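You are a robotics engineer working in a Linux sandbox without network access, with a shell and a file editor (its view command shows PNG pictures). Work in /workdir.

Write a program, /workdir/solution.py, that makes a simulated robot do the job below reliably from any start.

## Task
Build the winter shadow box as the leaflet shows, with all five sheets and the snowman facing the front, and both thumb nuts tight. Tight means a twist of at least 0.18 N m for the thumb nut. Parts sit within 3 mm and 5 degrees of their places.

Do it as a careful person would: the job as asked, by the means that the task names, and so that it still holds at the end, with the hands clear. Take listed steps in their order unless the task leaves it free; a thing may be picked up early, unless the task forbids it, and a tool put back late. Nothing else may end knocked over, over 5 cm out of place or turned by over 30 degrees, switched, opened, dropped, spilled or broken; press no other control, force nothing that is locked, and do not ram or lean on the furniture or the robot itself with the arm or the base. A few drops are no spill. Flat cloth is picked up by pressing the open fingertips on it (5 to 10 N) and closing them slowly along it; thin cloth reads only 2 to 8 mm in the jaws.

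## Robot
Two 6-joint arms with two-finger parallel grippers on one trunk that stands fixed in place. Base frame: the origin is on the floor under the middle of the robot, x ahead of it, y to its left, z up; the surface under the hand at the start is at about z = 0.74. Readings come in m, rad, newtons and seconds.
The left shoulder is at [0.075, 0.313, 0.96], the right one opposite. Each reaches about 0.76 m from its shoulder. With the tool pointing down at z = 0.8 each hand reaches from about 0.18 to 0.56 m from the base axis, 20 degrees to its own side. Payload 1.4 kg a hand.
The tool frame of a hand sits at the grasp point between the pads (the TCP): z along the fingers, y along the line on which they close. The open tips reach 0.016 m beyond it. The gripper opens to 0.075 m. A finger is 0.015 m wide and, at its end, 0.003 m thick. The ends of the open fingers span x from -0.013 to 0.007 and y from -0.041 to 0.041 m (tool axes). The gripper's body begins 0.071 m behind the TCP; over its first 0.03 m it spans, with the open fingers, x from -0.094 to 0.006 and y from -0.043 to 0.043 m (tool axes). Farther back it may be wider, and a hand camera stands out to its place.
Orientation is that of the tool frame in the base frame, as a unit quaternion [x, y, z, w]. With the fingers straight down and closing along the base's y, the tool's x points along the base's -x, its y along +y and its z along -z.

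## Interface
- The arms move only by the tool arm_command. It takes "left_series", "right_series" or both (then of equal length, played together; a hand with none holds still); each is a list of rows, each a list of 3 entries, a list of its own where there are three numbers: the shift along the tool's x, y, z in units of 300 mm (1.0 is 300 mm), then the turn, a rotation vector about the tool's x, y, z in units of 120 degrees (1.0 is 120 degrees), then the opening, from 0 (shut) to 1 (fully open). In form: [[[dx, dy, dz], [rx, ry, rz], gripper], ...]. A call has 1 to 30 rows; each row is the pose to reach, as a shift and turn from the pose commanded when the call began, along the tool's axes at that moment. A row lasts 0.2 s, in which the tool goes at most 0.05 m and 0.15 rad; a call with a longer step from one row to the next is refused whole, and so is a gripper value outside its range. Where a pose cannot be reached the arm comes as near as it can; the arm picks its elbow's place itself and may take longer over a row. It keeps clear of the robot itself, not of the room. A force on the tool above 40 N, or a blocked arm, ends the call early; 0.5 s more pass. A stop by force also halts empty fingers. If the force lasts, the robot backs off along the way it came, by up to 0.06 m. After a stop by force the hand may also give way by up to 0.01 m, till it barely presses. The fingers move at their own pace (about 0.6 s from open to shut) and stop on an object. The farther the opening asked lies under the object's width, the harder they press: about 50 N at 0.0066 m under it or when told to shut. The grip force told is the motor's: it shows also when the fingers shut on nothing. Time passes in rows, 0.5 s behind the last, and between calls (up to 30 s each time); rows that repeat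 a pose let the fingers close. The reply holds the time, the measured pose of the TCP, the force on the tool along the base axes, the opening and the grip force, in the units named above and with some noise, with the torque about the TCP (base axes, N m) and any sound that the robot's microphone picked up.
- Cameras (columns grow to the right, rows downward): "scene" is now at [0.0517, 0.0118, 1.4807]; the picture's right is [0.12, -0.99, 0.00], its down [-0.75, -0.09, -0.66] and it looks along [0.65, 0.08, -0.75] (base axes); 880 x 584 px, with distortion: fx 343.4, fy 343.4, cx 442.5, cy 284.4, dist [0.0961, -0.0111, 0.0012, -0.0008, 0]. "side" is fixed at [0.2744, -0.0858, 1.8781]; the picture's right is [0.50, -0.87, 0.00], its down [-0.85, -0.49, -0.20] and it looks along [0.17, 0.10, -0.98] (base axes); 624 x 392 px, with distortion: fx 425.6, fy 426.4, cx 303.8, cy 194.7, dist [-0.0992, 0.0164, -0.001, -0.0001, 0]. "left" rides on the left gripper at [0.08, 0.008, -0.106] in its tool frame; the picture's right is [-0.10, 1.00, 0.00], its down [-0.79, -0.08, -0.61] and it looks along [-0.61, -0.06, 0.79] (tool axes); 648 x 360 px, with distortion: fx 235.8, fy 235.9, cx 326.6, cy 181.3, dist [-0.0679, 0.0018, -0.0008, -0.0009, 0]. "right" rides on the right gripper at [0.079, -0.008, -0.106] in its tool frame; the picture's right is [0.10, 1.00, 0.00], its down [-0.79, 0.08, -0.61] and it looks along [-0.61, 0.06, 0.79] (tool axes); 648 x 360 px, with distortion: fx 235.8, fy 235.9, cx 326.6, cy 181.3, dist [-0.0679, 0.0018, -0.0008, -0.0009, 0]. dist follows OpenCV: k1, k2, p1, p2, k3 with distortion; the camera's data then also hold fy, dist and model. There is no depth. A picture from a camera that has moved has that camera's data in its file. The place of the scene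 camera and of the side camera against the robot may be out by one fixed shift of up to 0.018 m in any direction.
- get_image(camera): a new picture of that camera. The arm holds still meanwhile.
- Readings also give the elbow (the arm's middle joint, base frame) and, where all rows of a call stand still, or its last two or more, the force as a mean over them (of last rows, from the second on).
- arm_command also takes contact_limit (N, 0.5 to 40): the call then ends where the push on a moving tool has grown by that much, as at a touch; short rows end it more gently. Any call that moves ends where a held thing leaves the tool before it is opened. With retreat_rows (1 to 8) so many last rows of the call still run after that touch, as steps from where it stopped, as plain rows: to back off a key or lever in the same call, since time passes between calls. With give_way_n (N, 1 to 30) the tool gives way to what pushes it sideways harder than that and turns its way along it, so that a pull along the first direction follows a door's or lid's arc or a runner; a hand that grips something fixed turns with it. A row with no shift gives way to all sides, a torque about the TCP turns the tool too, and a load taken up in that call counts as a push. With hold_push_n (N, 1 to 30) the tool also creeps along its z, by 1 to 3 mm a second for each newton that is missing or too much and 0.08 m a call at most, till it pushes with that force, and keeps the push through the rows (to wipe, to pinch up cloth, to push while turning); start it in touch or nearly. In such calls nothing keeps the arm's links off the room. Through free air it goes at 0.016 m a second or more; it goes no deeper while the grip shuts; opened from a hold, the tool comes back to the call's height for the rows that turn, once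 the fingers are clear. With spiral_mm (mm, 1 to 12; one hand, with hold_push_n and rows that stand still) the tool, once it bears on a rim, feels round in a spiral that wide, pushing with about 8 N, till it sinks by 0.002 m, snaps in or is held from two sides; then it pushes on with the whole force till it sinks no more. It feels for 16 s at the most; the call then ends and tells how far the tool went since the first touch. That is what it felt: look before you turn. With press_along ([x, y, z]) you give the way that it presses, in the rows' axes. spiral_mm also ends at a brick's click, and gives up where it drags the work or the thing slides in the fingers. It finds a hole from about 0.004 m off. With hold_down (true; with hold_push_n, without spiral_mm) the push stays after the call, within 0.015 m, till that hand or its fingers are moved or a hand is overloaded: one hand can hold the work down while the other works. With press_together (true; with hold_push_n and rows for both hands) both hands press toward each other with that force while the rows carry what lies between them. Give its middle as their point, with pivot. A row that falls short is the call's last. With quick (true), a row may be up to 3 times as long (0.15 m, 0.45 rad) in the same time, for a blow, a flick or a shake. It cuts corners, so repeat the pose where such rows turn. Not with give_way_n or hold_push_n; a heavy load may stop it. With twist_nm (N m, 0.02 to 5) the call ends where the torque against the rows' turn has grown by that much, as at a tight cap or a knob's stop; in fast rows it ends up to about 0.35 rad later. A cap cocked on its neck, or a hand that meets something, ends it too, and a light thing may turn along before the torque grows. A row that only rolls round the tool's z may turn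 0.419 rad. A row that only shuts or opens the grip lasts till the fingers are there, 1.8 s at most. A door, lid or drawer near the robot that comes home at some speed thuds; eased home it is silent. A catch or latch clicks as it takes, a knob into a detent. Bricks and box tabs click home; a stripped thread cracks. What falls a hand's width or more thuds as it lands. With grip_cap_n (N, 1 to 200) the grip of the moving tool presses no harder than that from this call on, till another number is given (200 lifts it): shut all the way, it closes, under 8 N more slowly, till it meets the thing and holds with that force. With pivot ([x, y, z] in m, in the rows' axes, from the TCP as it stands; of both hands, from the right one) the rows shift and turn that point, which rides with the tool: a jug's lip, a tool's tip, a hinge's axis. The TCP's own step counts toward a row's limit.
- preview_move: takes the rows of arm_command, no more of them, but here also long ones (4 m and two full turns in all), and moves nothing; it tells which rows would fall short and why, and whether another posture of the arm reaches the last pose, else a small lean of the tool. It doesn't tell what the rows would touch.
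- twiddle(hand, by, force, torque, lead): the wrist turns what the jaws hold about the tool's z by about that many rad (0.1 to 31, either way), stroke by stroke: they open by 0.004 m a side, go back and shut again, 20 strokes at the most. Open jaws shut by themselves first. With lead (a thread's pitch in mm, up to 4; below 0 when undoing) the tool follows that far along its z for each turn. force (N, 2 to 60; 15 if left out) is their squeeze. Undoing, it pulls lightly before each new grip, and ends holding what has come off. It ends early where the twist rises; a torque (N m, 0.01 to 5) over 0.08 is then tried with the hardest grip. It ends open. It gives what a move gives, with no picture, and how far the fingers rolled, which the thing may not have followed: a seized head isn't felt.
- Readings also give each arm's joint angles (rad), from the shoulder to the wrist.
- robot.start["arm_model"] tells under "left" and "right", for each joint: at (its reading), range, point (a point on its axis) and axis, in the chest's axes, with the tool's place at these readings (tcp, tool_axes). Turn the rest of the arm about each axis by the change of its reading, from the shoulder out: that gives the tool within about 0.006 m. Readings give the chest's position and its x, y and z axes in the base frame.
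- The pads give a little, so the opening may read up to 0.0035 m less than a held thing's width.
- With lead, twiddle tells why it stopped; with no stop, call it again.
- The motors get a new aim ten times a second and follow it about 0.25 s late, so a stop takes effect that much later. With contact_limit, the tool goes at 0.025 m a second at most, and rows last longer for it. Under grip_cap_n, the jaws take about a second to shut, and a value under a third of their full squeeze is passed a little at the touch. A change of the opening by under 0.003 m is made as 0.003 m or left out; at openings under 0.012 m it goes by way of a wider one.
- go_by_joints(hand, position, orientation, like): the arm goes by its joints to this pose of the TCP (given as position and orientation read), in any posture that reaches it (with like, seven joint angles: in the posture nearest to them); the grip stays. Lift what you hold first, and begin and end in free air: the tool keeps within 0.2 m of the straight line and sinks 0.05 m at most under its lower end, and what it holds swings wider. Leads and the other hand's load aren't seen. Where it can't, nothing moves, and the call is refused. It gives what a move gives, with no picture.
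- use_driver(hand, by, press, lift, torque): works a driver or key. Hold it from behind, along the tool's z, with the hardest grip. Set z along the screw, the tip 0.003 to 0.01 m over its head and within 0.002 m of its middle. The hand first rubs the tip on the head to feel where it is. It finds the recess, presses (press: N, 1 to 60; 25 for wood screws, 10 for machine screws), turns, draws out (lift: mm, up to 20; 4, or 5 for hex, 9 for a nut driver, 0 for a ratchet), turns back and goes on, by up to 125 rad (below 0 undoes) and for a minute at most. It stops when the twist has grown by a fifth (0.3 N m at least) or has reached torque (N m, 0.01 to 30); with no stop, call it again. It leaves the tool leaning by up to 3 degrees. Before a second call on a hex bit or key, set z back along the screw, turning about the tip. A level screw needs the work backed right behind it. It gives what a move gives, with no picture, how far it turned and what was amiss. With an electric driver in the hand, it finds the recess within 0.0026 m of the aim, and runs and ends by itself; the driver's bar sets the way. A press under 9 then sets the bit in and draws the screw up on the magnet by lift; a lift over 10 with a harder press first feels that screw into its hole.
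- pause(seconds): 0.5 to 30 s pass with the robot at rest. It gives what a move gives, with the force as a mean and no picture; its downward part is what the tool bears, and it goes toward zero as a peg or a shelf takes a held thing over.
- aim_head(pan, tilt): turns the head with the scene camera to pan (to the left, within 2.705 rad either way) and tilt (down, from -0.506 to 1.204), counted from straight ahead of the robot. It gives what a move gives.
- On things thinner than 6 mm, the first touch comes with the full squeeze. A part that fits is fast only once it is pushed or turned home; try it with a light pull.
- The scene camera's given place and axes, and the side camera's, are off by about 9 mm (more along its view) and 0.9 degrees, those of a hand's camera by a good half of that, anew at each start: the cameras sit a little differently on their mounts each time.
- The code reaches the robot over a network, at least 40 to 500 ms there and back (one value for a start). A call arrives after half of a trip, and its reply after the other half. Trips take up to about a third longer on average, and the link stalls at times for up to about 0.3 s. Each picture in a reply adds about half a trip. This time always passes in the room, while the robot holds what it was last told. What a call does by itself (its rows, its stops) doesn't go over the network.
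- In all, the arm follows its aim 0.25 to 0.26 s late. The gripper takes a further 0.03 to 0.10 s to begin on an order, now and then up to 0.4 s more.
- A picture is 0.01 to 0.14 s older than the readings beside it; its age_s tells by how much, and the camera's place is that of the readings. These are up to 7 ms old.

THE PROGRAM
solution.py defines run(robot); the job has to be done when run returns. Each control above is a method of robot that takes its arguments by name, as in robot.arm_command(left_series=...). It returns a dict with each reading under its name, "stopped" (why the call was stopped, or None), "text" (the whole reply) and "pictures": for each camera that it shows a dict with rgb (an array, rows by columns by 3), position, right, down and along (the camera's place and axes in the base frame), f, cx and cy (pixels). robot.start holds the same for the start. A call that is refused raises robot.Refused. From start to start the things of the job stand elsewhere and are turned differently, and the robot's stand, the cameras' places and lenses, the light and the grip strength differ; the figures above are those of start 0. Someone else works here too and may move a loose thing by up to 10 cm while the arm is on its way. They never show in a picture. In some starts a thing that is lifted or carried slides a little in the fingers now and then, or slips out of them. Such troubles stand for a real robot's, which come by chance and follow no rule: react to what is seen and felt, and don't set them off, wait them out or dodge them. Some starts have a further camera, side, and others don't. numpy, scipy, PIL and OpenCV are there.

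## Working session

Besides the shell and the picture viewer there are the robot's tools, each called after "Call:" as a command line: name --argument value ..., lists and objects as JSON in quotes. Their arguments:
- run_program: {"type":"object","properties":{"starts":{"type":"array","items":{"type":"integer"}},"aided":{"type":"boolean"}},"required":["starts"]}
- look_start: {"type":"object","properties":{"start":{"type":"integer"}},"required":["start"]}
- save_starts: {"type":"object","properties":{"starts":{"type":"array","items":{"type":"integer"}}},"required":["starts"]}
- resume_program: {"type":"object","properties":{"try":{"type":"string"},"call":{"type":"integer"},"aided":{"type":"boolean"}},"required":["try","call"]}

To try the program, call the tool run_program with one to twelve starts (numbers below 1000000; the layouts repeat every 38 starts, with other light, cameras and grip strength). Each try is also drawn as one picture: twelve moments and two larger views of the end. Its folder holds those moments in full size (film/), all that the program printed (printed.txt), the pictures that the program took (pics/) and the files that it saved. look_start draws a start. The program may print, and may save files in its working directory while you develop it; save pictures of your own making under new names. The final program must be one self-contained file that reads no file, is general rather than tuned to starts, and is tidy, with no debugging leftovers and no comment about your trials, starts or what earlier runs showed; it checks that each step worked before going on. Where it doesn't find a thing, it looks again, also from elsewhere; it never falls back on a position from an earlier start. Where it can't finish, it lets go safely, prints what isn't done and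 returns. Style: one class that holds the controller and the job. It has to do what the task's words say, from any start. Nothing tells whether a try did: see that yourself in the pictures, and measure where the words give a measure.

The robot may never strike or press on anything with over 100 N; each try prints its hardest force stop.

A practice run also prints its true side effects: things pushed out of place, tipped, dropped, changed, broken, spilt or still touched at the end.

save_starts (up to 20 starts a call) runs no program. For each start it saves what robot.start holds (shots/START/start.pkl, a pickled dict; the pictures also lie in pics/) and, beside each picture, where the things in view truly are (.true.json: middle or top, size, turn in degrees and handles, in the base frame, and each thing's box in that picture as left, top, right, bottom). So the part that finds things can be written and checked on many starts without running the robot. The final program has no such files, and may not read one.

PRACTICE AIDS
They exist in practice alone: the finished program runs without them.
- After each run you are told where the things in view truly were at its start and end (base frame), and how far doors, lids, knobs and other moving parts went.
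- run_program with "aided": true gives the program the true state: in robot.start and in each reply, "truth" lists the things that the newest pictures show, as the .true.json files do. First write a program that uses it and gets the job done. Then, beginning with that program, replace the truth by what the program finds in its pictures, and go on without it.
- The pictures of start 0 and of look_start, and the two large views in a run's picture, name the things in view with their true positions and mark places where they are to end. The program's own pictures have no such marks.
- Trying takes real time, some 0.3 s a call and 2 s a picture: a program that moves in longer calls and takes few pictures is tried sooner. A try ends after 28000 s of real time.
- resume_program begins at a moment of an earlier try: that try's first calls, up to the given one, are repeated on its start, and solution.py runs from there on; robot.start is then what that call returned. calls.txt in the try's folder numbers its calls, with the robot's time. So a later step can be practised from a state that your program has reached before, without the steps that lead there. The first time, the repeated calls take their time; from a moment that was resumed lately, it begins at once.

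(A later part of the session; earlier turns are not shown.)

```bash
cd /workdir && cat > p4.py <<'EOF'
from ed import sub
sub('g_find.py','''        """The fit of a sheet to some views, searched for in all poses round its last one."""
        part, solids, middle = PARTS[name], self.solids(name), last @ pose(SHEET_MIDDLE)

        def merits_of(middles, share):
            sunk = self.table - (part.borders[0] @ middles[:, 2, :3].T).min(0) - middles[:, 2, 3]
            return sheet_merits(views, part, middles, min(0.45, 0.8 * share)) - ramp(sunk, 0.0, 0.03)

        seeds = [pose(self.random.normal(middle[:3, 3], 0.07) - [0, 0, self.random.uniform(0, 0.15)], R)
                 for R in Rotation.random(12000, self.random).as_matrix()]
''','''        """The fit of a sheet to some views, searched for in all poses round its last one."""
        part, solids, middle = PARTS[name], self.solids(name), last @ pose(SHEET_MIDDLE)
        stray = 0.005 if self.things[name].hand else 0.07

        def merits_of(middles, share):
            sunk = self.table - (part.borders[0] @ middles[:, 2, :3].T).min(0) - middles[:, 2, 3]
            away = np.linalg.norm(middles[:, :3, 3] - middle[:3, 3], axis=1) / stray
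            return sheet_merits(views, part, middles, min(0.45, 0.8 * share)) - ramp(sunk, 0.0, 0.03) - ramp(away, 6, 9)

        seeds = [pose(self.random.normal(middle[:3, 3], stray) - [0, 0, self.random.uniform(0, 2 * stray)], R)
                 for R in Rotation.random(12000, self.random).as_matrix()]
''')
sub('i_handle.py','''            return [(cost, at @ pose((0, 0.01, part.waist), aim(yaw * DEG, pitch * DEG)) @ pose(-PINCH), part.width)
                    for yaw in (90, -90) for pitch, cost in ((25, 0.0), (35, 0.1), (15, 0.2), (45, 0.5))]
''','''            return [(cost + extra, at @ pose((0, along, part.waist), aim(s * 90 * DEG, pitch * DEG)) @ pose(-PINCH),
                     part.width) for s in (1, -1) for along, cost in ((0.01, 0.0), (-0.036 * s, 1.2))
                    for pitch, extra in ((25, 0.0), (35, 0.1), (15, 0.2), (45, 0.5))]
''')
sub('i_handle.py','''        obstacles, meetings = self.obstacles(name), []
        for R in Rotation.random(2500, self.random).as_matrix():
            at = pose(self.random.uniform(*MEETING_ZONE) + [0, 0, self.table], R) @ pose(-SHEET_MIDDLE)
            poses = [at @ grasp, at @ grasp @ pose((0, 0, -0.05))]
            if R[2, 2] > -0.4 and min(self.reserve(hand, T) for T in poses) > 0.08:
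                plan = to_seat(at, giver=hand, q=self.solve(hand, poses[0]))
                if plan:
                    meetings.append((plan.cost + self.rate(hand, poses, 0.012, obstacles)[0] - R[2, 2] / 2, poses[0]))
''','''        obstacles, meetings = self.obstacles(name), []
        for R in Rotation.random(1800, self.random).as_matrix():
            at = pose(self.random.uniform(*MEETING_ZONE) + [0, 0, self.table], R) @ pose(-SHEET_MIDDLE)
            poses = [at @ grasp, at @ grasp @ pose((0, 0, -0.05))]
            if R[2, 2] > -0.4 and min(self.reserve(hand, T) for T in poses) > 0.08:
                plan = to_seat(at, giver=hand, q=self.solve(hand, poses[0]))
                if plan:
                    meetings.append((plan.cost + self.rate(hand, poses, 0.012, obstacles)[0] - R[2, 2] / 2, poses[0]))
''')
sub('i_handle.py','plans[:60] if len(self.meetings(name, plan.hand, plan.grasp, to_seat)) > 3','plans[:40] if len(self.meetings(name, plan.hand, plan.grasp, to_seat)) > 2')
sub('j_job.py','''        if all(self.lower(name, plan, 0.0, force, 0.008) > 0.004 for force in (3.0, 7.0, 12.0)):
            raise Trouble(f"the {name} sheet sticks in its slot")
''','''        for force in (3.0, 7.0, 12.0):
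            if self.lower(name, plan, 0.0, force, 0.008) < 0.004:
                break
''')
EOF
PYTHONPATH=. python3 p4.py && cat > t111.py <<'EOF'
from lib import *
b,v=from_pic('070_start408',-1); name='village'
def to_seat(at,**o): return b.plan(name,at,[(0.0,b.box@SEATS[name][0],False)],rise=.118,**o)
t=time.time(); p=b.plan_rescue(name,to_seat); print(time.time()-t,p and (p.hand,p.cost,p.grasp))
EOF
python3 t111.py
```

```text
DBG rescues 15 [('left', -0.0, 0.012, array([ 1., 22., 94.])), ('right', 0.25, 0.012, array([-1.6, 22. , 94. ])), ('left', 0.32, 0.012, array([-3.5, 22. , 94. ])), ('right', 0.38, 0.012, array([-1.9, 22. , 94. ]))]
DBG meetings left 44 1.3074381236714343
19.667859315872192 ('left', -0.00026629571788489015, array([[-0. , -0. ,  1. , -0. ],
       [-1. ,  0. ,  0. ,  0. ],
       [ 0. , -1. ,  0. ,  0.1],
       [ 0. ,  0. ,  0. ,  1. ]]))
```

```bash
cd /workdir && python3 mk.py b5.py 064_start404 218 064_start406 199 064_start408 167 064_start410 231
```

```text
(no output)
```

Call:
resume_program --try "064_start408" --call 167 --aided true

```text
start 408: the program ran to its end; ended at 554 s after 74 calls; force stops 0; side effects: none; picture: runs/072_start408/film.png
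truly, at the start (base frame, m): night sky sheet middle [0.482, 0.273, 0.799], turned -90.0 degrees; village sheet middle [0.617, 0.273, 0.799], turned -90.0 degrees; fir wood sheet middle [0.437, 0.273, 0.799], turned -90.0 degrees; snowdrift sheet middle [0.572, 0.273, 0.799], turned -90.0 degrees; front arch sheet middle [0.527, 0.273, 0.799], turned -90.0 degrees; shadow box roof middle [0.6, -0.211, 0.764], turned -72.0 degrees; wooden snowman figure middle [0.467, -0.263, 0.778], turned 9.0 degrees; wooden fir figure middle [0.426, -0.215, 0.779], turned 47.0 degrees; thumb nut middle [0.472, -0.102, 0.755], turned 90.0 degrees; thumb nut middle [0.421, -0.121, 0.755], turned -63.0 degrees
truly, at the end (base frame, m): night sky sheet middle [0.435, 0.038, 0.811], turned -90.0 degrees; village sheet middle [0.415, 0.039, 0.811], turned -90.0 degrees; fir wood sheet middle [0.3, 0.274, 0.799], turned -90.0 degrees; snowdrift sheet middle [0.435, 0.273, 0.799], turned -90.0 degrees; front arch sheet middle [0.39, 0.273, 0.799], turned -90.0 degrees; shadow box roof middle [0.467, -0.21, 0.764], turned -72.0 degrees; wooden snowman figure middle [0.334, -0.262, 0.778], turned 9.0 degrees; wooden fir figure middle [0.292, -0.214, 0.779], turned 48.0 degrees; thumb nut middle [0.337, -0.101, 0.755], turned 90.0 degrees; thumb nut middle [0.286, -0.12, 0.755], turned -63.0 degrees; shadow box frame middle [0.375, 0.038, 0.815], turned -90.0 degrees; shadow box board middle [0.39, 0.039, 0.751], turned -90.0 degrees; leaflet middle [0.803, -0.213, 0.873], turned -91.0 degrees
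Not done (test) village [([0.415, 0.039, 0.811], -90, 0)]
=== end call 241 clock 553.2 cpu 58
```

```bash
cd /workdir && grep -h "Starting over" runs/0{38,40,43,46,52,59,61}_*/log.txt | sed 's/.*Starting over/SO/' | cut -c1-70 | sort | uniq -c | sort -rn; ls -d runs/0{38,40,43,46,52,59,61}_* | wc -l; grep -l "slipped" runs/0{38,40,43,46,52,59,61}_*/log.txt | while read f; do echo $f $(grep -h "Starting over.*slipped" $f | sed 's/.*over: the//; s/has slipped.*//'); done
```

```text
      9 SO: the front arch sheet stands neither in the rails nor in its slot
      7 SO: the snowman cannot be made out
      6 SO: the second nut is nowhere to be seen
      5 SO: the roof is nowhere to be seen
      5 SO: no hand can carry the snowman from where it is
      5 SO: no hand can carry the fir from where it is
      5 SO with the front arch: no hand can carry the front arch from where it
      4 SO: the first nut is nowhere to be seen
      4 SO with the snowman: the snowman cannot be gripped
      3 SO: the front arch has slipped out of the fingers
      3 SO: the first nut has slipped out of the fingers
      3 SO: the fir wood does not go into its place
      3 SO with the front arch: the front arch sheet stands neither in the rai
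      2 SO: the first nut cannot be made out
      2 SO: the fir wood sheet sticks in its slot
      2 SO: no hand can turn the first nut
      2 SO with the front arch: the front arch sheet sticks in its slot
      1 SO: the snowman has slipped out of the fingers
      1 SO: the snowman does not go into its place
      1 SO: the second nut has slipped out of the fingers
      1 SO: the first nut does not go into its place
      1 SO: the fir wood sheet stands neither in the rails nor in its slot
      1 SO with the fir: the fir does not go into its place
84
runs/040_start75/log.txt first nut
runs/043_start100/log.txt first nut
runs/043_start104/log.txt first nut
runs/052_start219/log.txt snowman front arch
runs/052_start223/log.txt front arch
runs/059_start226/log.txt second nut
runs/061_start238/log.txt front arch
```

```bash
cd /workdir && cat > b6.py <<'EOF'
def arm_drop(b, name, rows):
    """opens the jaws so many rows after the thing has been gripped"""
    left=[rows]; drive=functools.partial(ShadowBoxBuilder.drive,b)
    def patched(paths, forces=None, **o):
        hand=next(iter(paths)); path=paths[hand]
        if b.held(hand)==name and left[0] is not None:
            if left[0]>=len(path): left[0]-=len(path)
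            else:
                k=left[0]; left[0]=None; del Dev.drive
                cm=b.commands(hand,path); last=b.arms[hand].sent; P=[]
                for q in cm[:k+3]:
                    G=forward(hand,np.clip(q,Q_LOW,Q_HIGH)); P+=between(last,G,0.047,0.14); last=G
                P=P[:30]; arm=b.arms[hand]; wide=(b.opening(hand)+0.009)/JAW
                rows=[[list(s[:3]/0.3),list(s[3:]/(120*DEG)),0.0 if i<len(P)-3 else wide] for i,s in enumerate(untwist(inv(arm.sent)@T) for T in P)]
                b.note(b.robot.arm_command(**{hand+'_series':rows})); arm.sent=P[-1]
                print('Not done (DROP)',name,'at',(inv(b.box)@b.where(name))[:3,3]*1000)
                try: b.grip(hand,0.0)
                except Trouble:
                    b.mark('dropped'); raise
        return drive(paths,forces,**o)
    Dev.drive=lambda self,*a,**k: patched(*a,**k)
def body(b):
    rng=np.random.default_rng(int(abs(b.reading['left_position'][0]*1e4+b.reading['right_position'][1]*1e5)))
    name=str(rng.choice(list(SLOTS)+['front arch','front arch','roof','roof','roof']))
    arm_drop(b,name,int(rng.integers(4,30 if name=='roof' else 40)))
    b.work()
EOF
python3 mk.py b6.py
```

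```text
(no output)
```

Call:
run_program --starts '[413,414,415,416,417,418,419,420,421,422,423,424]' --aided true

```text
start 413: the program ran to its end; ended at 1688 s after 648 calls; force stops 0; side effects: none; picture: runs/073_start413/film.png
truly, at the start (base frame, m): night sky sheet middle [0.482, 0.323, 0.799], turned -90.0 degrees; village sheet middle [0.617, 0.323, 0.799], turned -90.0 degrees; fir wood sheet middle [0.437, 0.323, 0.799], turned -90.0 degrees; snowdrift sheet middle [0.572, 0.323, 0.799], turned -90.0 degrees; front arch sheet middle [0.527, 0.323, 0.799], turned -90.0 degrees; shadow box roof middle [0.57, -0.251, 0.764], turned -60.0 degrees; wooden snowman figure middle [0.382, -0.071, 0.769], turned 69.0 degrees; wooden fir figure middle [0.419, -0.18, 0.779], turned -67.0 degrees; thumb nut middle [0.472, -0.052, 0.755], turned 90.0 degrees; thumb nut middle [0.435, -0.129, 0.755], turned 67.0 degrees; shadow box frame middle [0.513, 0.088, 0.815], turned -90.0 degrees; shadow box board middle [0.527, 0.088, 0.751], turned -90.0 degrees
truly, at the end (base frame, m): night sky sheet middle [0.571, 0.088, 0.811], turned -90.0 degrees; village sheet middle [0.55, 0.087, 0.811], turned -90.0 degrees; fir wood sheet middle [0.531, 0.087, 0.811], turned -90.0 degrees; snowdrift sheet middle [0.511, 0.087, 0.811], turned -90.0 degrees; front arch sheet middle [0.491, 0.087, 0.811], turned -90.0 degrees; shadow box roof middle [0.53, 0.087, 0.877], turned -90.0 degrees; wooden snowman figure middle [0.456, 0.127, 0.79], turned -89.0 degrees; wooden fir figure middle [0.456, 0.043, 0.791], turned -3.0 degrees; thumb nut middle [0.53, 0.166, 0.877], turned 101.0 degrees; thumb nut middle [0.53, 0.009, 0.877], turned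 50.0 degrees
Not done (DROP) snowdrift at [ 60.4 233.4  37. ]
Starting over: the snowdrift has slipped out of the fingers
The shadow box is built and both nuts are tight.
=== end call 648 clock 1688.0 cpu 162

start 414: the program ran to its end; ended at 1133 s after 513 calls; force stops 0; side effects: none; picture: runs/073_start414/film.png
truly, at the start (base frame, m): night sky sheet middle [0.532, 0.223, 0.799], turned -90.0 degrees; village sheet middle [0.667, 0.223, 0.799], turned -90.0 degrees; fir wood sheet middle [0.487, 0.223, 0.799], turned -90.0 degrees; snowdrift sheet middle [0.622, 0.223, 0.799], turned -90.0 degrees; front arch sheet middle [0.577, 0.223, 0.799], turned -90.0 degrees; shadow box roof middle [0.635, -0.24, 0.764], turned -90.0 degrees; wooden snowman figure middle [0.399, -0.265, 0.752], turned 89.0 degrees; wooden fir figure middle [0.577, -0.422, 0.752], turned -157.0 degrees; thumb nut middle [0.522, -0.152, 0.755], turned 90.0 degrees; thumb nut middle [0.47, -0.19, 0.755], turned 162.0 degrees
truly, at the end (base frame, m): night sky sheet middle [0.619, -0.013, 0.811], turned -90.0 degrees; village sheet middle [0.599, -0.013, 0.811], turned -90.0 degrees; fir wood sheet middle [0.579, -0.013, 0.811], turned -90.0 degrees; snowdrift sheet middle [0.559, -0.012, 0.811], turned -90.0 degrees; front arch sheet middle [0.539, -0.013, 0.811], turned -90.0 degrees; shadow box roof middle [0.579, -0.012, 0.877], turned -90.0 degrees; wooden snowman figure middle [0.505, 0.027, 0.79], turned -92.0 degrees; wooden fir figure middle [0.505, -0.058, 0.791], turned 124.0 degrees; thumb nut middle [0.52, -0.152, 0.755], turned 90.0 degrees; thumb nut middle [0.468, -0.19, 0.755], turned 162.0 degrees
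Not done (DROP) roof at [  74.7 -209.4  171.2]
Starting over: the roof has slipped out of the fingers
Starting over: the roof is nowhere to be seen
Starting over: the roof is nowhere to be seen
Starting over: the roof is nowhere to be seen
Starting over: the roof is nowhere to be seen
build failed: giving up the step: fit roof roof
Not done: roof, first nut, second nut
=== end call 513 clock 1132.8 cpu 163

start 415: the program ran to its end; ended at 1287 s after 441 calls; force stops 0; side effects: none; picture: runs/073_start415/film.png
truly, at the start (base frame, m): night sky sheet middle [0.532, 0.223, 0.799], turned -90.0 degrees; village sheet middle [0.667, 0.223, 0.799], turned -90.0 degrees; fir wood sheet middle [0.487, 0.223, 0.799], turned -90.0 degrees; snowdrift sheet middle [0.622, 0.223, 0.799], turned -90.0 degrees; front arch sheet middle [0.577, 0.223, 0.799], turned -90.0 degrees; shadow box roof middle [0.636, -0.322, 0.764], turned -100.0 degrees; wooden snowman figure middle [0.507, -0.37, 0.778], turned -56.0 degrees; wooden fir figure middle [0.532, -0.214, 0.779], turned 106.0 degrees; thumb nut middle [0.522, -0.152, 0.755], turned 90.0 degrees; thumb nut middle [0.474, -0.261, 0.755], turned 172.0 degrees
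truly, at the end (base frame, m): night sky sheet middle [0.621, -0.011, 0.811], turned -90.0 degrees; village sheet middle [0.601, -0.011, 0.811], turned -90.0 degrees; fir wood sheet middle [0.581, -0.011, 0.811], turned -90.0 degrees; snowdrift sheet middle [0.561, -0.011, 0.811], turned -90.0 degrees; front arch sheet middle [0.572, 0.225, 0.799], turned -90.0 degrees; shadow box roof middle [0.638, -0.319, 0.764], turned -100.0 degrees; wooden snowman figure middle [0.506, 0.029, 0.79], turned -88.0 degrees; wooden fir figure middle [0.507, -0.056, 0.791], turned 179.0 degrees; thumb nut middle [0.522, -0.15, 0.755], turned 90.0 degrees; thumb nut middle [0.475, -0.259, 0.755], turned 172.0 degrees
Not done (DROP) snowdrift at [ -0.5   0.3 125.6]
Starting over: the snowdrift has slipped out of the fingers
Starting over: the snowdrift sheet cannot be made out
Starting over: the snowdrift sheet cannot be made out
Starting over: the snowdrift sheet cannot be made out
Starting over: the snowdrift sheet cannot be made out
Starting over: the snowdrift sheet cannot be made out
build failed: giving up the step: fit sheet snowdrift
Not done: snowdrift, front arch, roof, first nut, second nut
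=== end call 441 clock 1286.8 cpu 350

start 416: the program ran to its end; ended at 1338 s after 478 calls; force stops 1, the hardest at 47 N; side effects: none; picture: runs/073_start416/film.png
truly, at the start (base frame, m): night sky sheet middle [0.532, 0.173, 0.799], turned -90.0 degrees; village sheet middle [0.667, 0.173, 0.799], turned -90.0 degrees; fir wood sheet middle [0.487, 0.173, 0.799], turned -90.0 degrees; snowdrift sheet middle [0.622, 0.173, 0.799], turned -90.0 degrees; front arch sheet middle [0.577, 0.173, 0.799], turned -90.0 degrees; shadow box roof middle [0.635, -0.29, 0.764], turned -90.0 degrees; wooden snowman figure middle [0.469, -0.215, 0.778], turned -103.0 degrees; wooden fir figure middle [0.569, -0.42, 0.779], turned -35.0 degrees; thumb nut middle [0.522, -0.202, 0.755], turned 90.0 degrees; thumb nut middle [0.481, -0.31, 0.755], turned -97.0 degrees
truly, at the end (base frame, m): night sky sheet middle [0.597, -0.041, 0.811], turned -83.0 degrees; village sheet middle [0.577, -0.043, 0.811], turned -83.0 degrees; fir wood sheet middle [0.557, -0.046, 0.811], turned -83.0 degrees; snowdrift sheet middle [0.407, -0.104, 0.754], turned 58.0 degrees; front arch sheet middle [0.528, 0.187, 0.799], turned -83.0 degrees; shadow box roof middle [0.64, -0.264, 0.764], turned -83.0 degrees; wooden snowman figure middle [0.479, -0.014, 0.79], turned -81.0 degrees; wooden fir figure middle [0.49, -0.1, 0.791], turned 70.0 degrees; thumb nut middle [0.516, -0.191, 0.755], turned 97.0 degrees; thumb nut middle [0.49, -0.303, 0.755], turned -90.0 degrees
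Not done (DROP) snowdrift at [  0.5  -1.2 139.4]
Starting over: the snowdrift has slipped out of the fingers
Starting over: the snowdrift sheet cannot be made out
Starting over: the snowdrift sheet cannot be made out
Starting over: no hand can carry the snowdrift from where it is
DBG stop stopped in row 14 (left hand): the force on the tool passed its limit at 47 N (the readings are from 
Starting over: the left hand finds no free way to [ 0.4 -0.   0.9]
Starting over: the left hand finds no free way to [ 0.4 -0.   0.9]
build failed: giving up the step: fit sheet snowdrift
empty hands failed: the left hand finds no free way to [ 0.4 -0.   0.9]
push board back failed: the snowdrift has slipped out of the fingers
Not done: snowdrift, front arch, roof, first nut, second nut
=== end call 478 clock 1337.6 cpu 305

start 417: the program ran to its end; ended at 1833 s after 908 calls; force stops 0; side effects: none; picture: runs/073_start417/film.png
truly, at the start (base frame, m): night sky sheet middle [0.532, 0.223, 0.799], turned -90.0 degrees; village sheet middle [0.667, 0.223, 0.799], turned -90.0 degrees; fir wood sheet middle [0.487, 0.223, 0.799], turned -90.0 degrees; snowdrift sheet middle [0.622, 0.223, 0.799], turned -90.0 degrees; front arch sheet middle [0.577, 0.223, 0.799], turned -90.0 degrees; shadow box roof middle [0.635, -0.24, 0.764], turned -90.0 degrees; wooden snowman figure middle [0.39, -0.059, 0.752], turned -86.0 degrees; wooden fir figure middle [0.5, -0.287, 0.779], turned -162.0 degrees; thumb nut middle [0.533, -0.133, 0.755], turned -105.0 degrees; thumb nut middle [0.497, -0.24, 0.755], turned 108.0 degrees
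truly, at the end (base frame, m): night sky sheet middle [0.62, -0.011, 0.811], turned -90.0 degrees; village sheet middle [0.6, -0.012, 0.811], turned -90.0 degrees; fir wood sheet middle [0.581, -0.011, 0.811], turned -90.0 degrees; snowdrift sheet middle [0.561, -0.01, 0.811], turned -90.0 degrees; front arch sheet middle [0.541, -0.011, 0.811], turned -91.0 degrees; shadow box roof middle [0.58, -0.012, 0.877], turned -90.0 degrees; wooden snowman figure middle [0.506, 0.03, 0.79], turned -92.0 degrees; wooden fir figure middle [0.506, -0.056, 0.791], turned -82.0 degrees; thumb nut middle [0.531, -0.133, 0.755], turned -106.0 degrees; thumb nut middle [0.571, 0.061, 0.879], turned 105.0 degrees
go into its place
Not done (DROP) front arch at [ 13.3 232.5 139.4]
Starting over: the front arch has slipped out of the fingers
DBG stop stopped in row 7 (left hand): the held thing left the tool; the commanded pose is now the measured on
Starting over: the front arch has slipped out of the fingers
DBG stop stopped in row 9 (left hand): the held thing left the tool; the commanded pose is now the measured on
Starting over: the front arch has slipped out of the fingers
Starting over: the first nut is nowhere to be seen
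Starting over: the first nut is nowhere to be seen
Starting over: the first nut is nowhere to be seen
Starting over: the first nut is nowhere to be seen
Starting over: the first nut is nowhere to be seen
Starting over: the first nut is nowhere to be seen
build failed: giving up the step: fit nut first nut
Not done: first nut, second nut
=== end call 908 clock 1832.8 cpu 360

start 418: the program ran to its end; ended at 2733 s after 1038 calls; force stops 0; side effects: none; picture: runs/073_start418/film.png
truly, at the start (base frame, m): night sky sheet middle [0.532, 0.273, 0.799], turned -90.0 degrees; village sheet middle [0.667, 0.273, 0.799], turned -90.0 degrees; fir wood sheet middle [0.487, 0.273, 0.799], turned -90.0 degrees; snowdrift sheet middle [0.622, 0.273, 0.799], turned -90.0 degrees; front arch sheet middle [0.577, 0.273, 0.799], turned -90.0 degrees; shadow box roof middle [0.635, -0.19, 0.764], turned -90.0 degrees; wooden snowman figure middle [0.534, -0.317, 0.778], turned -35.0 degrees; wooden fir figure middle [0.481, -0.225, 0.779], turned 16.0 degrees; thumb nut middle [0.517, -0.089, 0.755], turned -142.0 degrees; thumb nut middle [0.473, -0.147, 0.755], turned -92.0 degrees
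truly, at the end (base frame, m): night sky sheet middle [0.62, 0.037, 0.811], turned -91.0 degrees; village sheet middle [0.6, 0.037, 0.811], turned -91.0 degrees; fir wood sheet middle [0.58, 0.038, 0.811], turned -90.0 degrees; snowdrift sheet middle [0.56, 0.038, 0.811], turned -91.0 degrees; front arch sheet middle [0.54, 0.038, 0.811], turned -91.0 degrees; shadow box roof middle [0.579, 0.038, 0.877], turned -90.0 degrees; wooden snowman figure middle [0.506, 0.078, 0.79], turned -90.0 degrees; wooden fir figure middle [0.505, -0.006, 0.791], turned 103.0 degrees; thumb nut middle [0.579, -0.041, 0.877], turned -166.0 degrees; thumb nut middle [0.581, 0.116, 0.877], turned -87.0 degrees
Not done (DROP) village at [106.4 232.   68.6]
Starting over: the village has slipped out of the fingers
DBG stop stopped in row 8 (left hand): the held thing left the tool; the commanded pose is now the measured on
Starting over: the village has slipped out of the fingers
Starting over: the village cannot be gripped
DBG stop stopped in row 10 (left hand): the held thing left the tool; the commanded pose is now the measured o
Starting over: the front arch has slipped out of the fingers
DBG stop stopped in row 7 (right hand): the held thing left the tool; the commanded pose is now the measured o
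Starting over: the roof has slipped out of the fingers
The shadow box is built and both nuts are tight.
=== end call 1038 clock 2732.8 cpu 551

start 419: the program ran to its end; ended at 1466 s after 647 calls; force stops 0; side effects: none; picture: runs/073_start419/film.png
truly, at the start (base frame, m): night sky sheet middle [0.532, 0.273, 0.799], turned -90.0 degrees; village sheet middle [0.667, 0.273, 0.799], turned -90.0 degrees; fir wood sheet middle [0.487, 0.273, 0.799], turned -90.0 degrees; snowdrift sheet middle [0.622, 0.273, 0.799], turned -90.0 degrees; front arch sheet middle [0.577, 0.273, 0.799], turned -90.0 degrees; shadow box roof middle [0.612, -0.258, 0.764], turned -79.0 degrees; wooden snowman figure middle [0.432, -0.219, 0.769], turned -166.0 degrees; wooden fir figure middle [0.491, -0.248, 0.779], turned 21.0 degrees; thumb nut middle [0.522, -0.102, 0.755], turned 90.0 degrees; thumb nut middle [0.487, -0.162, 0.755], turned 90.0 degrees
truly, at the end (base frame, m): night sky sheet middle [0.619, 0.039, 0.811], turned -90.0 degrees; village sheet middle [0.598, 0.04, 0.811], turned -90.0 degrees; fir wood sheet middle [0.579, 0.04, 0.811], turned -90.0 degrees; snowdrift sheet middle [0.559, 0.04, 0.811], turned -90.0 degrees; front arch sheet middle [0.539, 0.04, 0.811], turned -90.0 degrees; shadow box roof middle [0.579, 0.04, 0.877], turned -90.0 degrees; wooden snowman figure middle [0.504, 0.08, 0.79], turned -91.0 degrees; wooden fir figure middle [0.504, -0.005, 0.791], turned 124.0 degrees; thumb nut middle [0.579, 0.118, 0.877], turned -166.0 degrees; thumb nut middle [0.579, -0.039, 0.877], turned 75.0 degrees
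Not done (DROP) front arch at [ 20.1 234.3 131.7]
Starting over: the front arch has slipped out of the fingers
The shadow box is built and both nuts are tight.
=== end call 647 clock 1465.6 cpu 176

start 420: the program ran to its end; ended at 1402 s after 678 calls; force stops 0; side effects: none; picture: runs/073_start420/film.png
truly, at the start (base frame, m): night sky sheet middle [0.482, 0.223, 0.799], turned -90.0 degrees; village sheet middle [0.617, 0.223, 0.799], turned -90.0 degrees; fir wood sheet middle [0.437, 0.223, 0.799], turned -90.0 degrees; snowdrift sheet middle [0.572, 0.223, 0.799], turned -90.0 degrees; front arch sheet middle [0.527, 0.223, 0.799], turned -90.0 degrees; shadow box roof middle [0.61, -0.267, 0.764], turned 77.0 degrees; wooden snowman figure middle [0.413, -0.155, 0.778], turned 6.0 degrees; wooden fir figure middle [0.486, -0.223, 0.779], turned -143.0 degrees; thumb nut middle [0.472, -0.152, 0.755], turned 90.0 degrees; thumb nut middle [0.437, -0.212, 0.755], turned 90.0 degrees; shadow box frame middle [0.513, -0.012, 0.815], turned -90.0 degrees; shadow box board middle [0.527, -0.012, 0.751], turned -90.0 degrees
truly, at the end (base frame, m): night sky sheet middle [0.572, -0.009, 0.811], turned -90.0 degrees; village sheet middle [0.552, -0.009, 0.811], turned -90.0 degrees; fir wood sheet middle [0.532, -0.009, 0.811], turned -90.0 degrees; snowdrift sheet middle [0.512, -0.009, 0.811], turned -89.0 degrees; front arch sheet middle [0.493, -0.009, 0.811], turned -90.0 degrees; shadow box roof middle [0.531, -0.009, 0.877], turned 90.0 degrees; wooden snowman figure middle [0.458, 0.03, 0.79], turned -89.0 degrees; wooden fir figure middle [0.458, -0.055, 0.791], turned -66.0 degrees; thumb nut middle [0.473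, -0.149, 0.755], turned 91.0 degrees; thumb nut middle [0.522, 0.076, 0.879], turned 114.0 degrees
DBG stop stopped in row 7 (right hand): the held thing left the tool; the commanded pose is now the measured o
Starting over: the snowman has slipped out of the fingers
Not done (DROP) night sky at [ 57.   -2.8 145.1]
Starting over: the night sky has slipped out of the fingers
Starting over: the right hand cannot look at [0.5 0.1 0.8]
Starting over: the right hand cannot look at [0.5 0.1 0.8]
Starting over: the right hand cannot look at [0.5 0.1 0.8]
Starting over: the right hand cannot look at [0.5 0.1 0.8]
Starting over: the right hand cannot look at [0.5 0.1 0.8]
build failed: giving up the step: fit nut first nut
Not done: first nut, second nut
=== end call 678 clock 1402.2 cpu 255

start 421: the program ran to its end; ended at 1649 s after 672 calls; force stops 0; side effects: none; picture: runs/073_start421/film.png
truly, at the start (base frame, m): night sky sheet middle [0.482, 0.173, 0.799], turned -90.0 degrees; village sheet middle [0.617, 0.173, 0.799], turned -90.0 degrees; fir wood sheet middle [0.437, 0.173, 0.799], turned -90.0 degrees; snowdrift sheet middle [0.572, 0.173, 0.799], turned -90.0 degrees; front arch sheet middle [0.527, 0.173, 0.799], turned -90.0 degrees; shadow box roof middle [0.611, -0.306, 0.764], turned -70.0 degrees; wooden snowman figure middle [0.383, -0.14, 0.769], turned -10.0 degrees; wooden fir figure middle [0.401, -0.191, 0.779], turned 107.0 degrees; thumb nut middle [0.472, -0.202, 0.755], turned 90.0 degrees; thumb nut middle [0.437, -0.262, 0.755], turned 90.0 degrees; shadow box frame middle [0.513, -0.062, 0.815], turned -90.0 degrees; shadow box board middle [0.527, -0.062, 0.751], turned -90.0 degrees
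truly, at the end (base frame, m): night sky sheet middle [0.565, -0.066, 0.811], turned -91.0 degrees; village sheet middle [0.545, -0.065, 0.811], turned -91.0 degrees; fir wood sheet middle [0.526, -0.065, 0.811], turned -91.0 degrees; snowdrift sheet middle [0.505, -0.064, 0.811], turned -91.0 degrees; front arch sheet middle [0.485, -0.065, 0.811], turned -91.0 degrees; shadow box roof middle [0.526, -0.066, 0.877], turned -91.0 degrees; wooden snowman figure middle [0.452, -0.024, 0.79], turned -89.0 degrees; wooden fir figure middle [0.45, -0.109, 0.791], turned 174.0 degrees; thumb nut middle [0.525, -0.144, 0.877], turned 130.0 degrees; thumb nut middle [0.527, 0.013, 0.877], turned 66.0 degrees
Not done (DROP) front arch at [  9.2 233.8  71.9]
Starting over: the front arch has slipped out of the fingers
The shadow box is built and both nuts are tight.
=== end call 672 clock 1648.8 cpu 197

start 422: the program ran to its end; ended at 1475 s after 650 calls; force stops 0; side effects: none; picture: runs/073_start422/film.png
truly, at the start (base frame, m): night sky sheet middle [0.482, 0.273, 0.799], turned -90.0 degrees; village sheet middle [0.617, 0.273, 0.799], turned -90.0 degrees; fir wood sheet middle [0.437, 0.273, 0.799], turned -90.0 degrees; snowdrift sheet middle [0.572, 0.273, 0.799], turned -90.0 degrees; front arch sheet middle [0.527, 0.273, 0.799], turned -90.0 degrees; shadow box roof middle [0.585, -0.19, 0.764], turned -90.0 degrees; wooden snowman figure middle [0.397, -0.335, 0.769], turned -84.0 degrees; wooden fir figure middle [0.4, -0.231, 0.779], turned -87.0 degrees; thumb nut middle [0.472, -0.102, 0.755], turned 90.0 degrees; thumb nut middle [0.437, -0.162, 0.755], turned 90.0 degrees
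truly, at the end (base frame, m): night sky sheet middle [0.568, 0.04, 0.811], turned -90.0 degrees; village sheet middle [0.548, 0.039, 0.811], turned -90.0 degrees; fir wood sheet middle [0.528, 0.039, 0.811], turned -90.0 degrees; snowdrift sheet middle [0.508, 0.039, 0.811], turned -90.0 degrees; front arch sheet middle [0.488, 0.039, 0.811], turned -90.0 degrees; shadow box roof middle [0.527, 0.039, 0.877], turned -90.0 degrees; wooden snowman figure middle [0.453, 0.079, 0.79], turned -91.0 degrees; wooden fir figure middle [0.453, -0.005, 0.791], turned 9.0 degrees; thumb nut middle [0.528, -0.039, 0.877], turned 32.0 degrees; thumb nut middle [0.528, 0.118, 0.877], turned 104.0 degrees
Not done (DROP) front arch at [ 14.7 232.7 138. ]
Starting over: the front arch has slipped out of the fingers
The shadow box is built and both nuts are tight.
=== end call 650 clock 1475.4 cpu 187

start 423: the program ran to its end; ended at 1687 s after 730 calls; force stops 0; side effects: none; picture: runs/073_start423/film.png
truly, at the start (base frame, m): night sky sheet middle [0.482, 0.223, 0.799], turned -90.0 degrees; village sheet middle [0.617, 0.223, 0.799], turned -90.0 degrees; fir wood sheet middle [0.437, 0.223, 0.799], turned -90.0 degrees; snowdrift sheet middle [0.572, 0.223, 0.799], turned -90.0 degrees; front arch sheet middle [0.527, 0.223, 0.799], turned -90.0 degrees; shadow box roof middle [0.579, -0.275, 0.764], turned 104.0 degrees; wooden snowman figure middle [0.414, -0.297, 0.778], turned -19.0 degrees; wooden fir figure middle [0.382, -0.376, 0.77], turned -101.0 degrees; thumb nut middle [0.472, -0.152, 0.755], turned 90.0 degrees; thumb nut middle [0.426, -0.224, 0.755], turned 132.0 degrees
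truly, at the end (base frame, m): night sky sheet middle [0.57, -0.012, 0.811], turned -90.0 degrees; village sheet middle [0.55, -0.012, 0.811], turned -90.0 degrees; fir wood sheet middle [0.531, -0.012, 0.811], turned -90.0 degrees; snowdrift sheet middle [0.51, -0.012, 0.811], turned -90.0 degrees; front arch sheet middle [0.49, -0.012, 0.811], turned -90.0 degrees; shadow box roof middle [0.53, -0.012, 0.877], turned 90.0 degrees; wooden snowman figure middle [0.456, 0.027, 0.79], turned -90.0 degrees; wooden fir figure middle [0.455, -0.057, 0.791], turned 5.0 degrees; thumb nut middle [0.53, -0.091, 0.877], turned 137.0 degrees; thumb nut middle [0.53, 0.066, 0.877], turned 102.0 degrees
Not done (DROP) night sky at [ 58.8   2.1 129.3]
Starting over: the night sky has slipped out of the fingers
The shadow box is built and both nuts are tight.
=== end call 730 clock 1687.1 cpu 156

start 424: the program ran to its end; ended at 942 s after 345 calls; force stops 0; side effects: none; picture: runs/073_start424/film.png
truly, at the start (base frame, m): night sky sheet middle [0.532, 0.223, 0.799], turned -90.0 degrees; village sheet middle [0.667, 0.223, 0.799], turned -90.0 degrees; fir wood sheet middle [0.487, 0.223, 0.799], turned -90.0 degrees; snowdrift sheet middle [0.622, 0.223, 0.799], turned -90.0 degrees; front arch sheet middle [0.577, 0.223, 0.799], turned -90.0 degrees; shadow box roof middle [0.64, -0.292, 0.764], turned -141.0 degrees; wooden snowman figure middle [0.467, -0.295, 0.778], turned -11.0 degrees; wooden fir figure middle [0.462, -0.138, 0.779], turned 172.0 degrees; thumb nut middle [0.522, -0.152, 0.755], turned 90.0 degrees; thumb nut middle [0.471, -0.188, 0.755], turned -13.0 degrees
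truly, at the end (base frame, m): night sky sheet middle [0.617, -0.012, 0.811], turned -90.0 degrees; village sheet middle [0.696, 0.028, 0.753], turned 174.0 degrees; fir wood sheet middle [0.481, 0.223, 0.799], turned -90.0 degrees; snowdrift sheet middle [0.616, 0.222, 0.799], turned -90.0 degrees; front arch sheet middle [0.568, 0.222, 0.799], turned -90.0 degrees; shadow box roof middle [0.639, -0.291, 0.764], turned -141.0 degrees; wooden snowman figure middle [0.503, 0.027, 0.79], turned -90.0 degrees; wooden fir figure middle [0.503, -0.058, 0.791], turned 173.0 degrees; thumb nut middle [0.519, -0.152, 0.755], turned 90.0 degrees; thumb nut middle [0.469, -0.188, 0.755], turned -12.0 degrees
Not done (DROP) village at [ 44.1  -1.1 144.4]
Starting over: the village has slipped out of the fingers
Starting over: no hand can carry the village from where it is
Starting over: no hand can carry the village from where it is
Starting over: no hand can carry the village from where it is
Starting over: no hand can carry the village from where it is
Starting over: no hand can carry the village from where it is
build failed: giving up the step: fit sheet village
Not done: village, fir wood, snowdrift, front arch, roof, first nut, second nut
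=== end call 345 clock 941.5 cpu 301
```

```bash
cd /workdir && for r in 417 420; do echo "## $r"; ./lr 073_start$r | sed -n '/=== roof/,$p' | head -60; done
```

```text
## 417
=== roof call 623 clock 1324.0 cpu 309
refit first nut 1.0 60 [ 1.  -0.5  0.4] TRUE [ 0.5  0.3 -0.9] yaw 19 vs 5.0 tilt 0 vs 0
plan first nut 0.97 right 0.044 [ 20.   78.3 131. ] yaw 45 pitch 28 yaw 41 pitch 28
[628 p155] refit first nut 0.97 60 [0.6 0.3 0.1] TRUE [-0.4 -0.  -0.6] yaw 19 vs 5.0 tilt 0 vs 0
approach [0.2 2.2 3.6]
[630 p156] refit first nut 0.94 63 [-0.8  0.4  0.1] TRUE [ 0.3 -0.5 -0.6] yaw 19 vs 5.0 tilt 0 vs 0
approach [2.2 2.1 2.4]
approach [-1.7  0.3  0.5]
at grasp [-0.7 -1.5  0.9 -0.9  0.2 -8.9]
gripped 0.0243 [-0.6 -1.4  1.4 -0.8 -0.2 -9.9]
[635 p157] held first nut resting 0.95 37 [-0.1  0.2  0.  -2.7 -2.2 -0.3] TRUE [ 0.2 -1.2  0.5] yaw 19 vs 5.0 tilt 0 vs 0
held first nut  0.76 37 [-0.  -0.   0.  -3.7  2.2 -0.3] TRUE [-3.6  1.2 -0.5] yaw 14 vs 0.0 tilt 1 vs 1
hover [ -4.7  -1.6   5.1  -4.4   5.5 -10.9]
lowered [ -4.2  -1.9  -2.6  -3.5   3.  -14.2]
held first nut resting 1.0 32 [ 0.  -0.  -0.  -1.1  0.6 -0.1] TRUE [-1.3  0.6  0.6] yaw 13 vs -0.8 tilt 0 vs 0
rested -0.008617090061193267 [0.8 0.2 1.1]
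held first nut  0.79 39 [  3.    0.1  -1.6  -2.7 -10.6  -0.3] TRUE [-3.3 -2.4  0.1] yaw 14 vs -0.3 tilt 1 vs 0
hover [ -3.5  -1.7  11.7  -7.1   5.9 -15. ]
lowered [ -3.7  -1.6   6.4  -3.    3.1 -13. ]
held first nut  0.72 39 [-0.   0.  -0.  -3.  -3.7 -0.1] TRUE [-3.7 -2.5  2.5] yaw 13 vs -0.8 tilt 1 vs 0
seen height [-3.8 -1.3  8.8] 1
held first nut  0.74 39 [ 0.   0.  -0.  -1.3 -2.5 -0.1] TRUE [-3.8 -2.5  0.9] yaw 13 vs -0.9 tilt 1 vs 0
hover [ -3.6  -2.3  10.6  -8.5   7.3 -15.7]
lowered [ -2.8  -1.4   6.3  -4.2   3.5 -13.3]
held first nut  0.72 39 [-0.1  0.   0.  -2.7  2.5  0.1] TRUE [-3.6 -3.5  2.3] yaw 13 vs -0.7 tilt 1 vs 1
seen height [-2.8 -1.7  8.8] 1
held first nut  0.77 39 [-0.  -0.   0.  -0.8  0.6  0. ] TRUE [-3.9 -2.7  0.4] yaw 13 vs -1.1 tilt 1 vs 0
hover [ -2.3  -3.1  11.2  -6.5   5.5 -17.6]
lowered [ -2.   -2.3   6.4  -2.8   2.6 -16.9]
held first nut  0.74 39 [-0.   0.   0.  -0.6  0.  -0. ] TRUE [-3.3 -3.6  2.3] yaw 13 vs -0.9 tilt 0 vs 0
seen height [-2.6 -2.6  8.8] 1
held first nut  0.77 39 [-0.1 -0.   0.  -1.5  1.5  0. ] TRUE [-4.6 -2.4  0.4] yaw 13 vs -0.7 tilt 1 vs 1
hover [ -3.3  -2.2   8.7  -8.2   6.8 -15.5]
lowered [ -2.8  -1.6   6.5  -1.6   1.8 -16.9]
held first nut  0.74 39 [-0.  -0.   0.  -0.5 -2.1 -0. ] TRUE [-3.4 -3.1  2.4] yaw 13 vs -1.0 tilt 0 vs 0
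seen height [-3.7 -1.6  8.8] 1
held first nut  0.74 39 [-0.   0.   0.1 -1.4  1.8  0. ] TRUE [-3.9 -2.8  0.5] yaw 13 vs -1.3 tilt 1 vs 0
hover [ -3.2  -2.5   8.3  -5.9   5.  -16. ]
lowered [  0.9   1.9   6.7   8.1  -7.9 -15.4]
held first nut  0.77 39 [-0.   0.   0.  -1.2 -2.1 -0. ] TRUE [-3.4 -3.3  1.1] yaw 13 vs -0.9 tilt 1 vs 1
seen height [1.1 2.1 8.2] 1
held first nut  0.77 39 [-0.1  0.   0.1 -1.5 -0.1  0. ] TRUE [-4.1 -2.9 -0.4] yaw 13 vs -1.3 tilt 1 vs 0
hover [ -3.1  -1.4   9.6  -6.2   4.6 -13.4]
lowered [ -2.7  -0.7   6.4  -0.5   1.  -12.6]
held first nut  0.74 38 [-0.   0.   0.1 -0.4  0.2  0.1] TRUE [-4.5 -2.2  2.5] yaw 13 vs -0.7 tilt 0 vs 0
seen height [-4.   0.1  8.7] 1
held first nut  0.77 39 [-0.  -0.   0.1 -0.6  3.5  0. ] TRUE [-4.3 -2.9  0.6] yaw 13 vs -0.5 tilt 0 vs 0
hover [ -4.5  -2.4   9.3 -10.5  11.5 -16.6]
lowered [-3.3 -1.6  6.5 -7.4  4.  -9.5]
held first nut  0.74 39 [-0.1  0.1  0.1 -3.   1.9  0.1] TRUE [-3.  -2.6  2.2] yaw 13 vs -0.5 tilt 1 vs 1
seen height [-4.6 -1.3  8.7] 0
held first nut  0.74 39 [-0.1 -0.   0.  -1.5 -0.4  0. ] TRUE [-2.4 -3.4  0. ] yaw 13 vs -0.3 tilt 1 vs 1
hover [ -3.6  -1.9  11.2  -7.3   6.9 -16.2]
lowered [ -3.3  -1.6   6.7  -5.    3.6 -12.4]
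held first nut  0.72 39 [-0.   0.   0.1 -1.5  1.9  0. ] TRUE [-2.8 -2.   2.2] yaw 12 vs -0.7 tilt 0 vs 1
seen height [-4.7 -1.1  8.7] 0
held first nut  0.77 39 [-0.  -0.   0.1 -0.4  0.2  0. ] TRUE [-2.7 -3.3 -0.9] yaw 13 vs -0.3 tilt 1 vs 1
hover [ -3.5  -1.5  11.3  -6.5   7.4 -16.7]
lowered [ -3.5  -2.    2.6  -7.9   4.6 -10.2]
held first nut  0.76 38 [  0.    0.   -0.   -2.8 -12.7  -0.1] TRUE [-2.5 -2.6  2. ] yaw 13 vs -0.6 tilt 0 vs 0
## 420
=== roof call 436 clock 903.0 cpu 171
refit first nut 0.98 60 [0.7 0.6 0.2] TRUE [-1.2  0.7 -0.7] yaw 0 vs -3.4 tilt 0 vs 0
plan first nut 0.91 left 0.044 [ 20.   78.3 131. ] yaw -60 pitch 28 yaw -36 pitch 28
[443 p108] refit first nut 0.95 61 [ 0.2 -1.2  0.6] TRUE [-1.5  1.9 -1.1] yaw 0 vs -3.4 tilt 0 vs 0
approach [ 3.2  1.  -2. ]
[445 p109] refit first nut 0.92 64 [0.9 1.9 0.8] TRUE [-2.7  0.6 -1.3] yaw 0 vs -3.4 tilt 0 vs 0
approach [ 4.1  0.6 -0. ]
approach [ 3.1  0.6 -0.2]
approach [0.1 0.8 1.3]
at grasp [ 0.  -0.5  1.4 -0.9 -3.8  3.2]
gripped 0.0243 [-1.3 -0.4  1.3 -1.1 -7.2  5.9]
[452 p110] held first nut resting 0.95 40 [ 0.6  0.   0.  -1.2  1.8 -0. ] TRUE [-3.   1.9  0.2] yaw 0 vs -3.4 tilt 0 vs 0
held first nut  0.72 40 [  0.   -0.    0.2   4.3 -18.5   0.1] TRUE [-1.   1.9  0.3] yaw 23 vs 19.6 tilt 1 vs 0
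hover [-2.4  2.5  1.3 13.4 15.4  2.5]
lowered [-2.3  3.1 -2.1 13.2 11.9  1.4]
held first nut resting 0.97 33 [ 0.1  0.  -0.   0.7  0.1 -0. ] TRUE [-0.8  0.2  0.5] yaw 24 vs 20.0 tilt 1 vs 1
rested -0.001054033142395383 [ 0.2 -0.3  1. ]
held first nut  0.82 40 [  3.    0.   -1.6   2.6 -10.7  -0.1] TRUE [-3.1  1.9  0.6] yaw 24 vs 20.1 tilt 1 vs 0
hover [-2.1  2.  10.1 11.9  9.  -2.3]
lowered [-2.7  2.9  6.5 14.  10.5 -1.3]
held first nut  0.8 40 [ -0.   -0.1   0.    1.  -10.4   0. ] TRUE [-3.5  2.3  2.3] yaw 23 vs 19.9 tilt 1 vs 0
seen height [-3.5  1.5  8.7] 1
held first nut  0.78 40 [  0.   -0.1   0.1   2.5 -13.6   0. ] TRUE [-3.8  2.6 -0.8] yaw 23 vs 20.0 tilt 0 vs 1
hover [-1.7  2.3  8.9 12.8  8.7 -1.1]
lowered [-2.3  2.9  6.5 11.2  9.3  2.5]
held first nut  0.78 40 [-0.  -0.1  0.  -1.  -1.2 -0. ] TRUE [-3.   2.   2.1] yaw 24 vs 20.2 tilt 1 vs 1
seen height [-2.9  1.9  8.6] 1
held first nut  0.77 39 [ -0.   -0.1   0.1   4.2 -17.    0.2] TRUE [-3.6  2.5 -0.3] yaw 24 vs 20.0 tilt 0 vs 1
hover [-1.6  2.6 10.2 12.   8.1 -0.3]
lowered [-1.4  2.3  6.5  9.3  7.   1.2]
held first nut  0.82 40 [-0.  -0.1  0.   1.6 -4.1  0. ] TRUE [-3.   1.7  2.1] yaw 24 vs 20.1 tilt 1 vs 0
seen height [-2.   1.7  8.6] 1
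held first nut  0.77 39 [ -0.   -0.1   0.2   7.  -23.8   0.3] TRUE [-3.   2.1 -0.7] yaw 24 vs 20.4 tilt 0 vs 1
hover [-2.1  2.7  9.4 12.6  9.2 -0.2]
lowered [-2.6  3.4  6.5 11.   9.   1.2]
held first nut  0.8 40 [-0.1 -0.1  0.   1.6  0.5 -0. ] TRUE [-2.6  1.8  2.1] yaw 24 vs 20.1 tilt 1 vs 1
seen height [-3.4  2.3  8.7] 1
held first nut  0.72 40 [-0.  -0.1  0.1 -0.1 -0.5  0. ] TRUE [-3.9  1.7 -0.2] yaw 23 vs 19.7 tilt 0 vs 1
hover [ 0.   0.1 12.9  5.   1.6 -1.3]
lowered [-2.5  2.4  6.7 11.1 10.9 -0.1]
held first nut  0.82 40 [-0.1 -0.1  0.  -0.4  0.6 -0. ] TRUE [-3.9  2.2  2.3] yaw 23 vs 20.0 tilt 1 vs 1
seen height [-3.1  1.4  8.7] 1
held first nut  0.75 40 [-0.  -0.1  0.1 -0.2 -3.9 -0.1] TRUE [-4.5  1.7 -0.2] yaw 24 vs 20.1 tilt 0 vs 0
hover [-1.7  2.6 10.8 13.   8.3 -1. ]
lowered [-1.3  2.   6.5  8.6  5.7 -1.5]
held first nut  0.75 40 [-0.  -0.1  0.   1.2 -0.5 -0. ] TRUE [-3.3  1.8  2.3] yaw 23 vs 20.0 tilt 1 vs 1
seen height [-1.8  1.2  8.6] 0
held first nut  0.72 40 [-0.1 -0.1  0.1  0.2 -3.2  0. ] TRUE [-4.3  2.1 -0.3] yaw 23 vs 19.9 tilt 0 vs 1
hover [ 0.  -0.1 12.6  0.2 -5.1 -4.3]
lowered [-2.   1.7  6.3  5.3  5.8  1.4]
held first nut  0.8 40 [-0.  -0.1  0.   0.4 -4.2  0. ] TRUE [-3.3  1.8  2. ] yaw 24 vs 20.1 tilt 0 vs 0
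seen height [-2.2  1.1  8.6] 0
held first nut  0.78 40 [  0.   -0.1   0.1   4.3 -15.4   0.1] TRUE [-4.1  2.3 -0.2] yaw 23 vs 19.8 tilt 0 vs 1
hover [-2.5  2.9  9.7 11.9  7.9 -1.2]
lowered [-2.9  3.5  3.7 14.8 10.3 -0.6]
held first nut  0.75 40 [-0.  -0.1  0.1 -1.2 -5.9 -0. ] TRUE [-3.3  1.5  1.3] yaw 23 vs 20.0 tilt 1 vs 1
seen height [-3.9  2.2  4.7] 1
on stud 0.36 61 [ 0.  -0.1 -0.9] TRUE [-9.   7.8  2.4] yaw 23 vs -0.0 tilt 21 vs 0
on stud 0.34 65 [ 0.  -0.1  5.2] TRUE [-9.   7.8 -3.7] yaw 23 vs -0.0 tilt 21 vs 0
find first nut scene []
```

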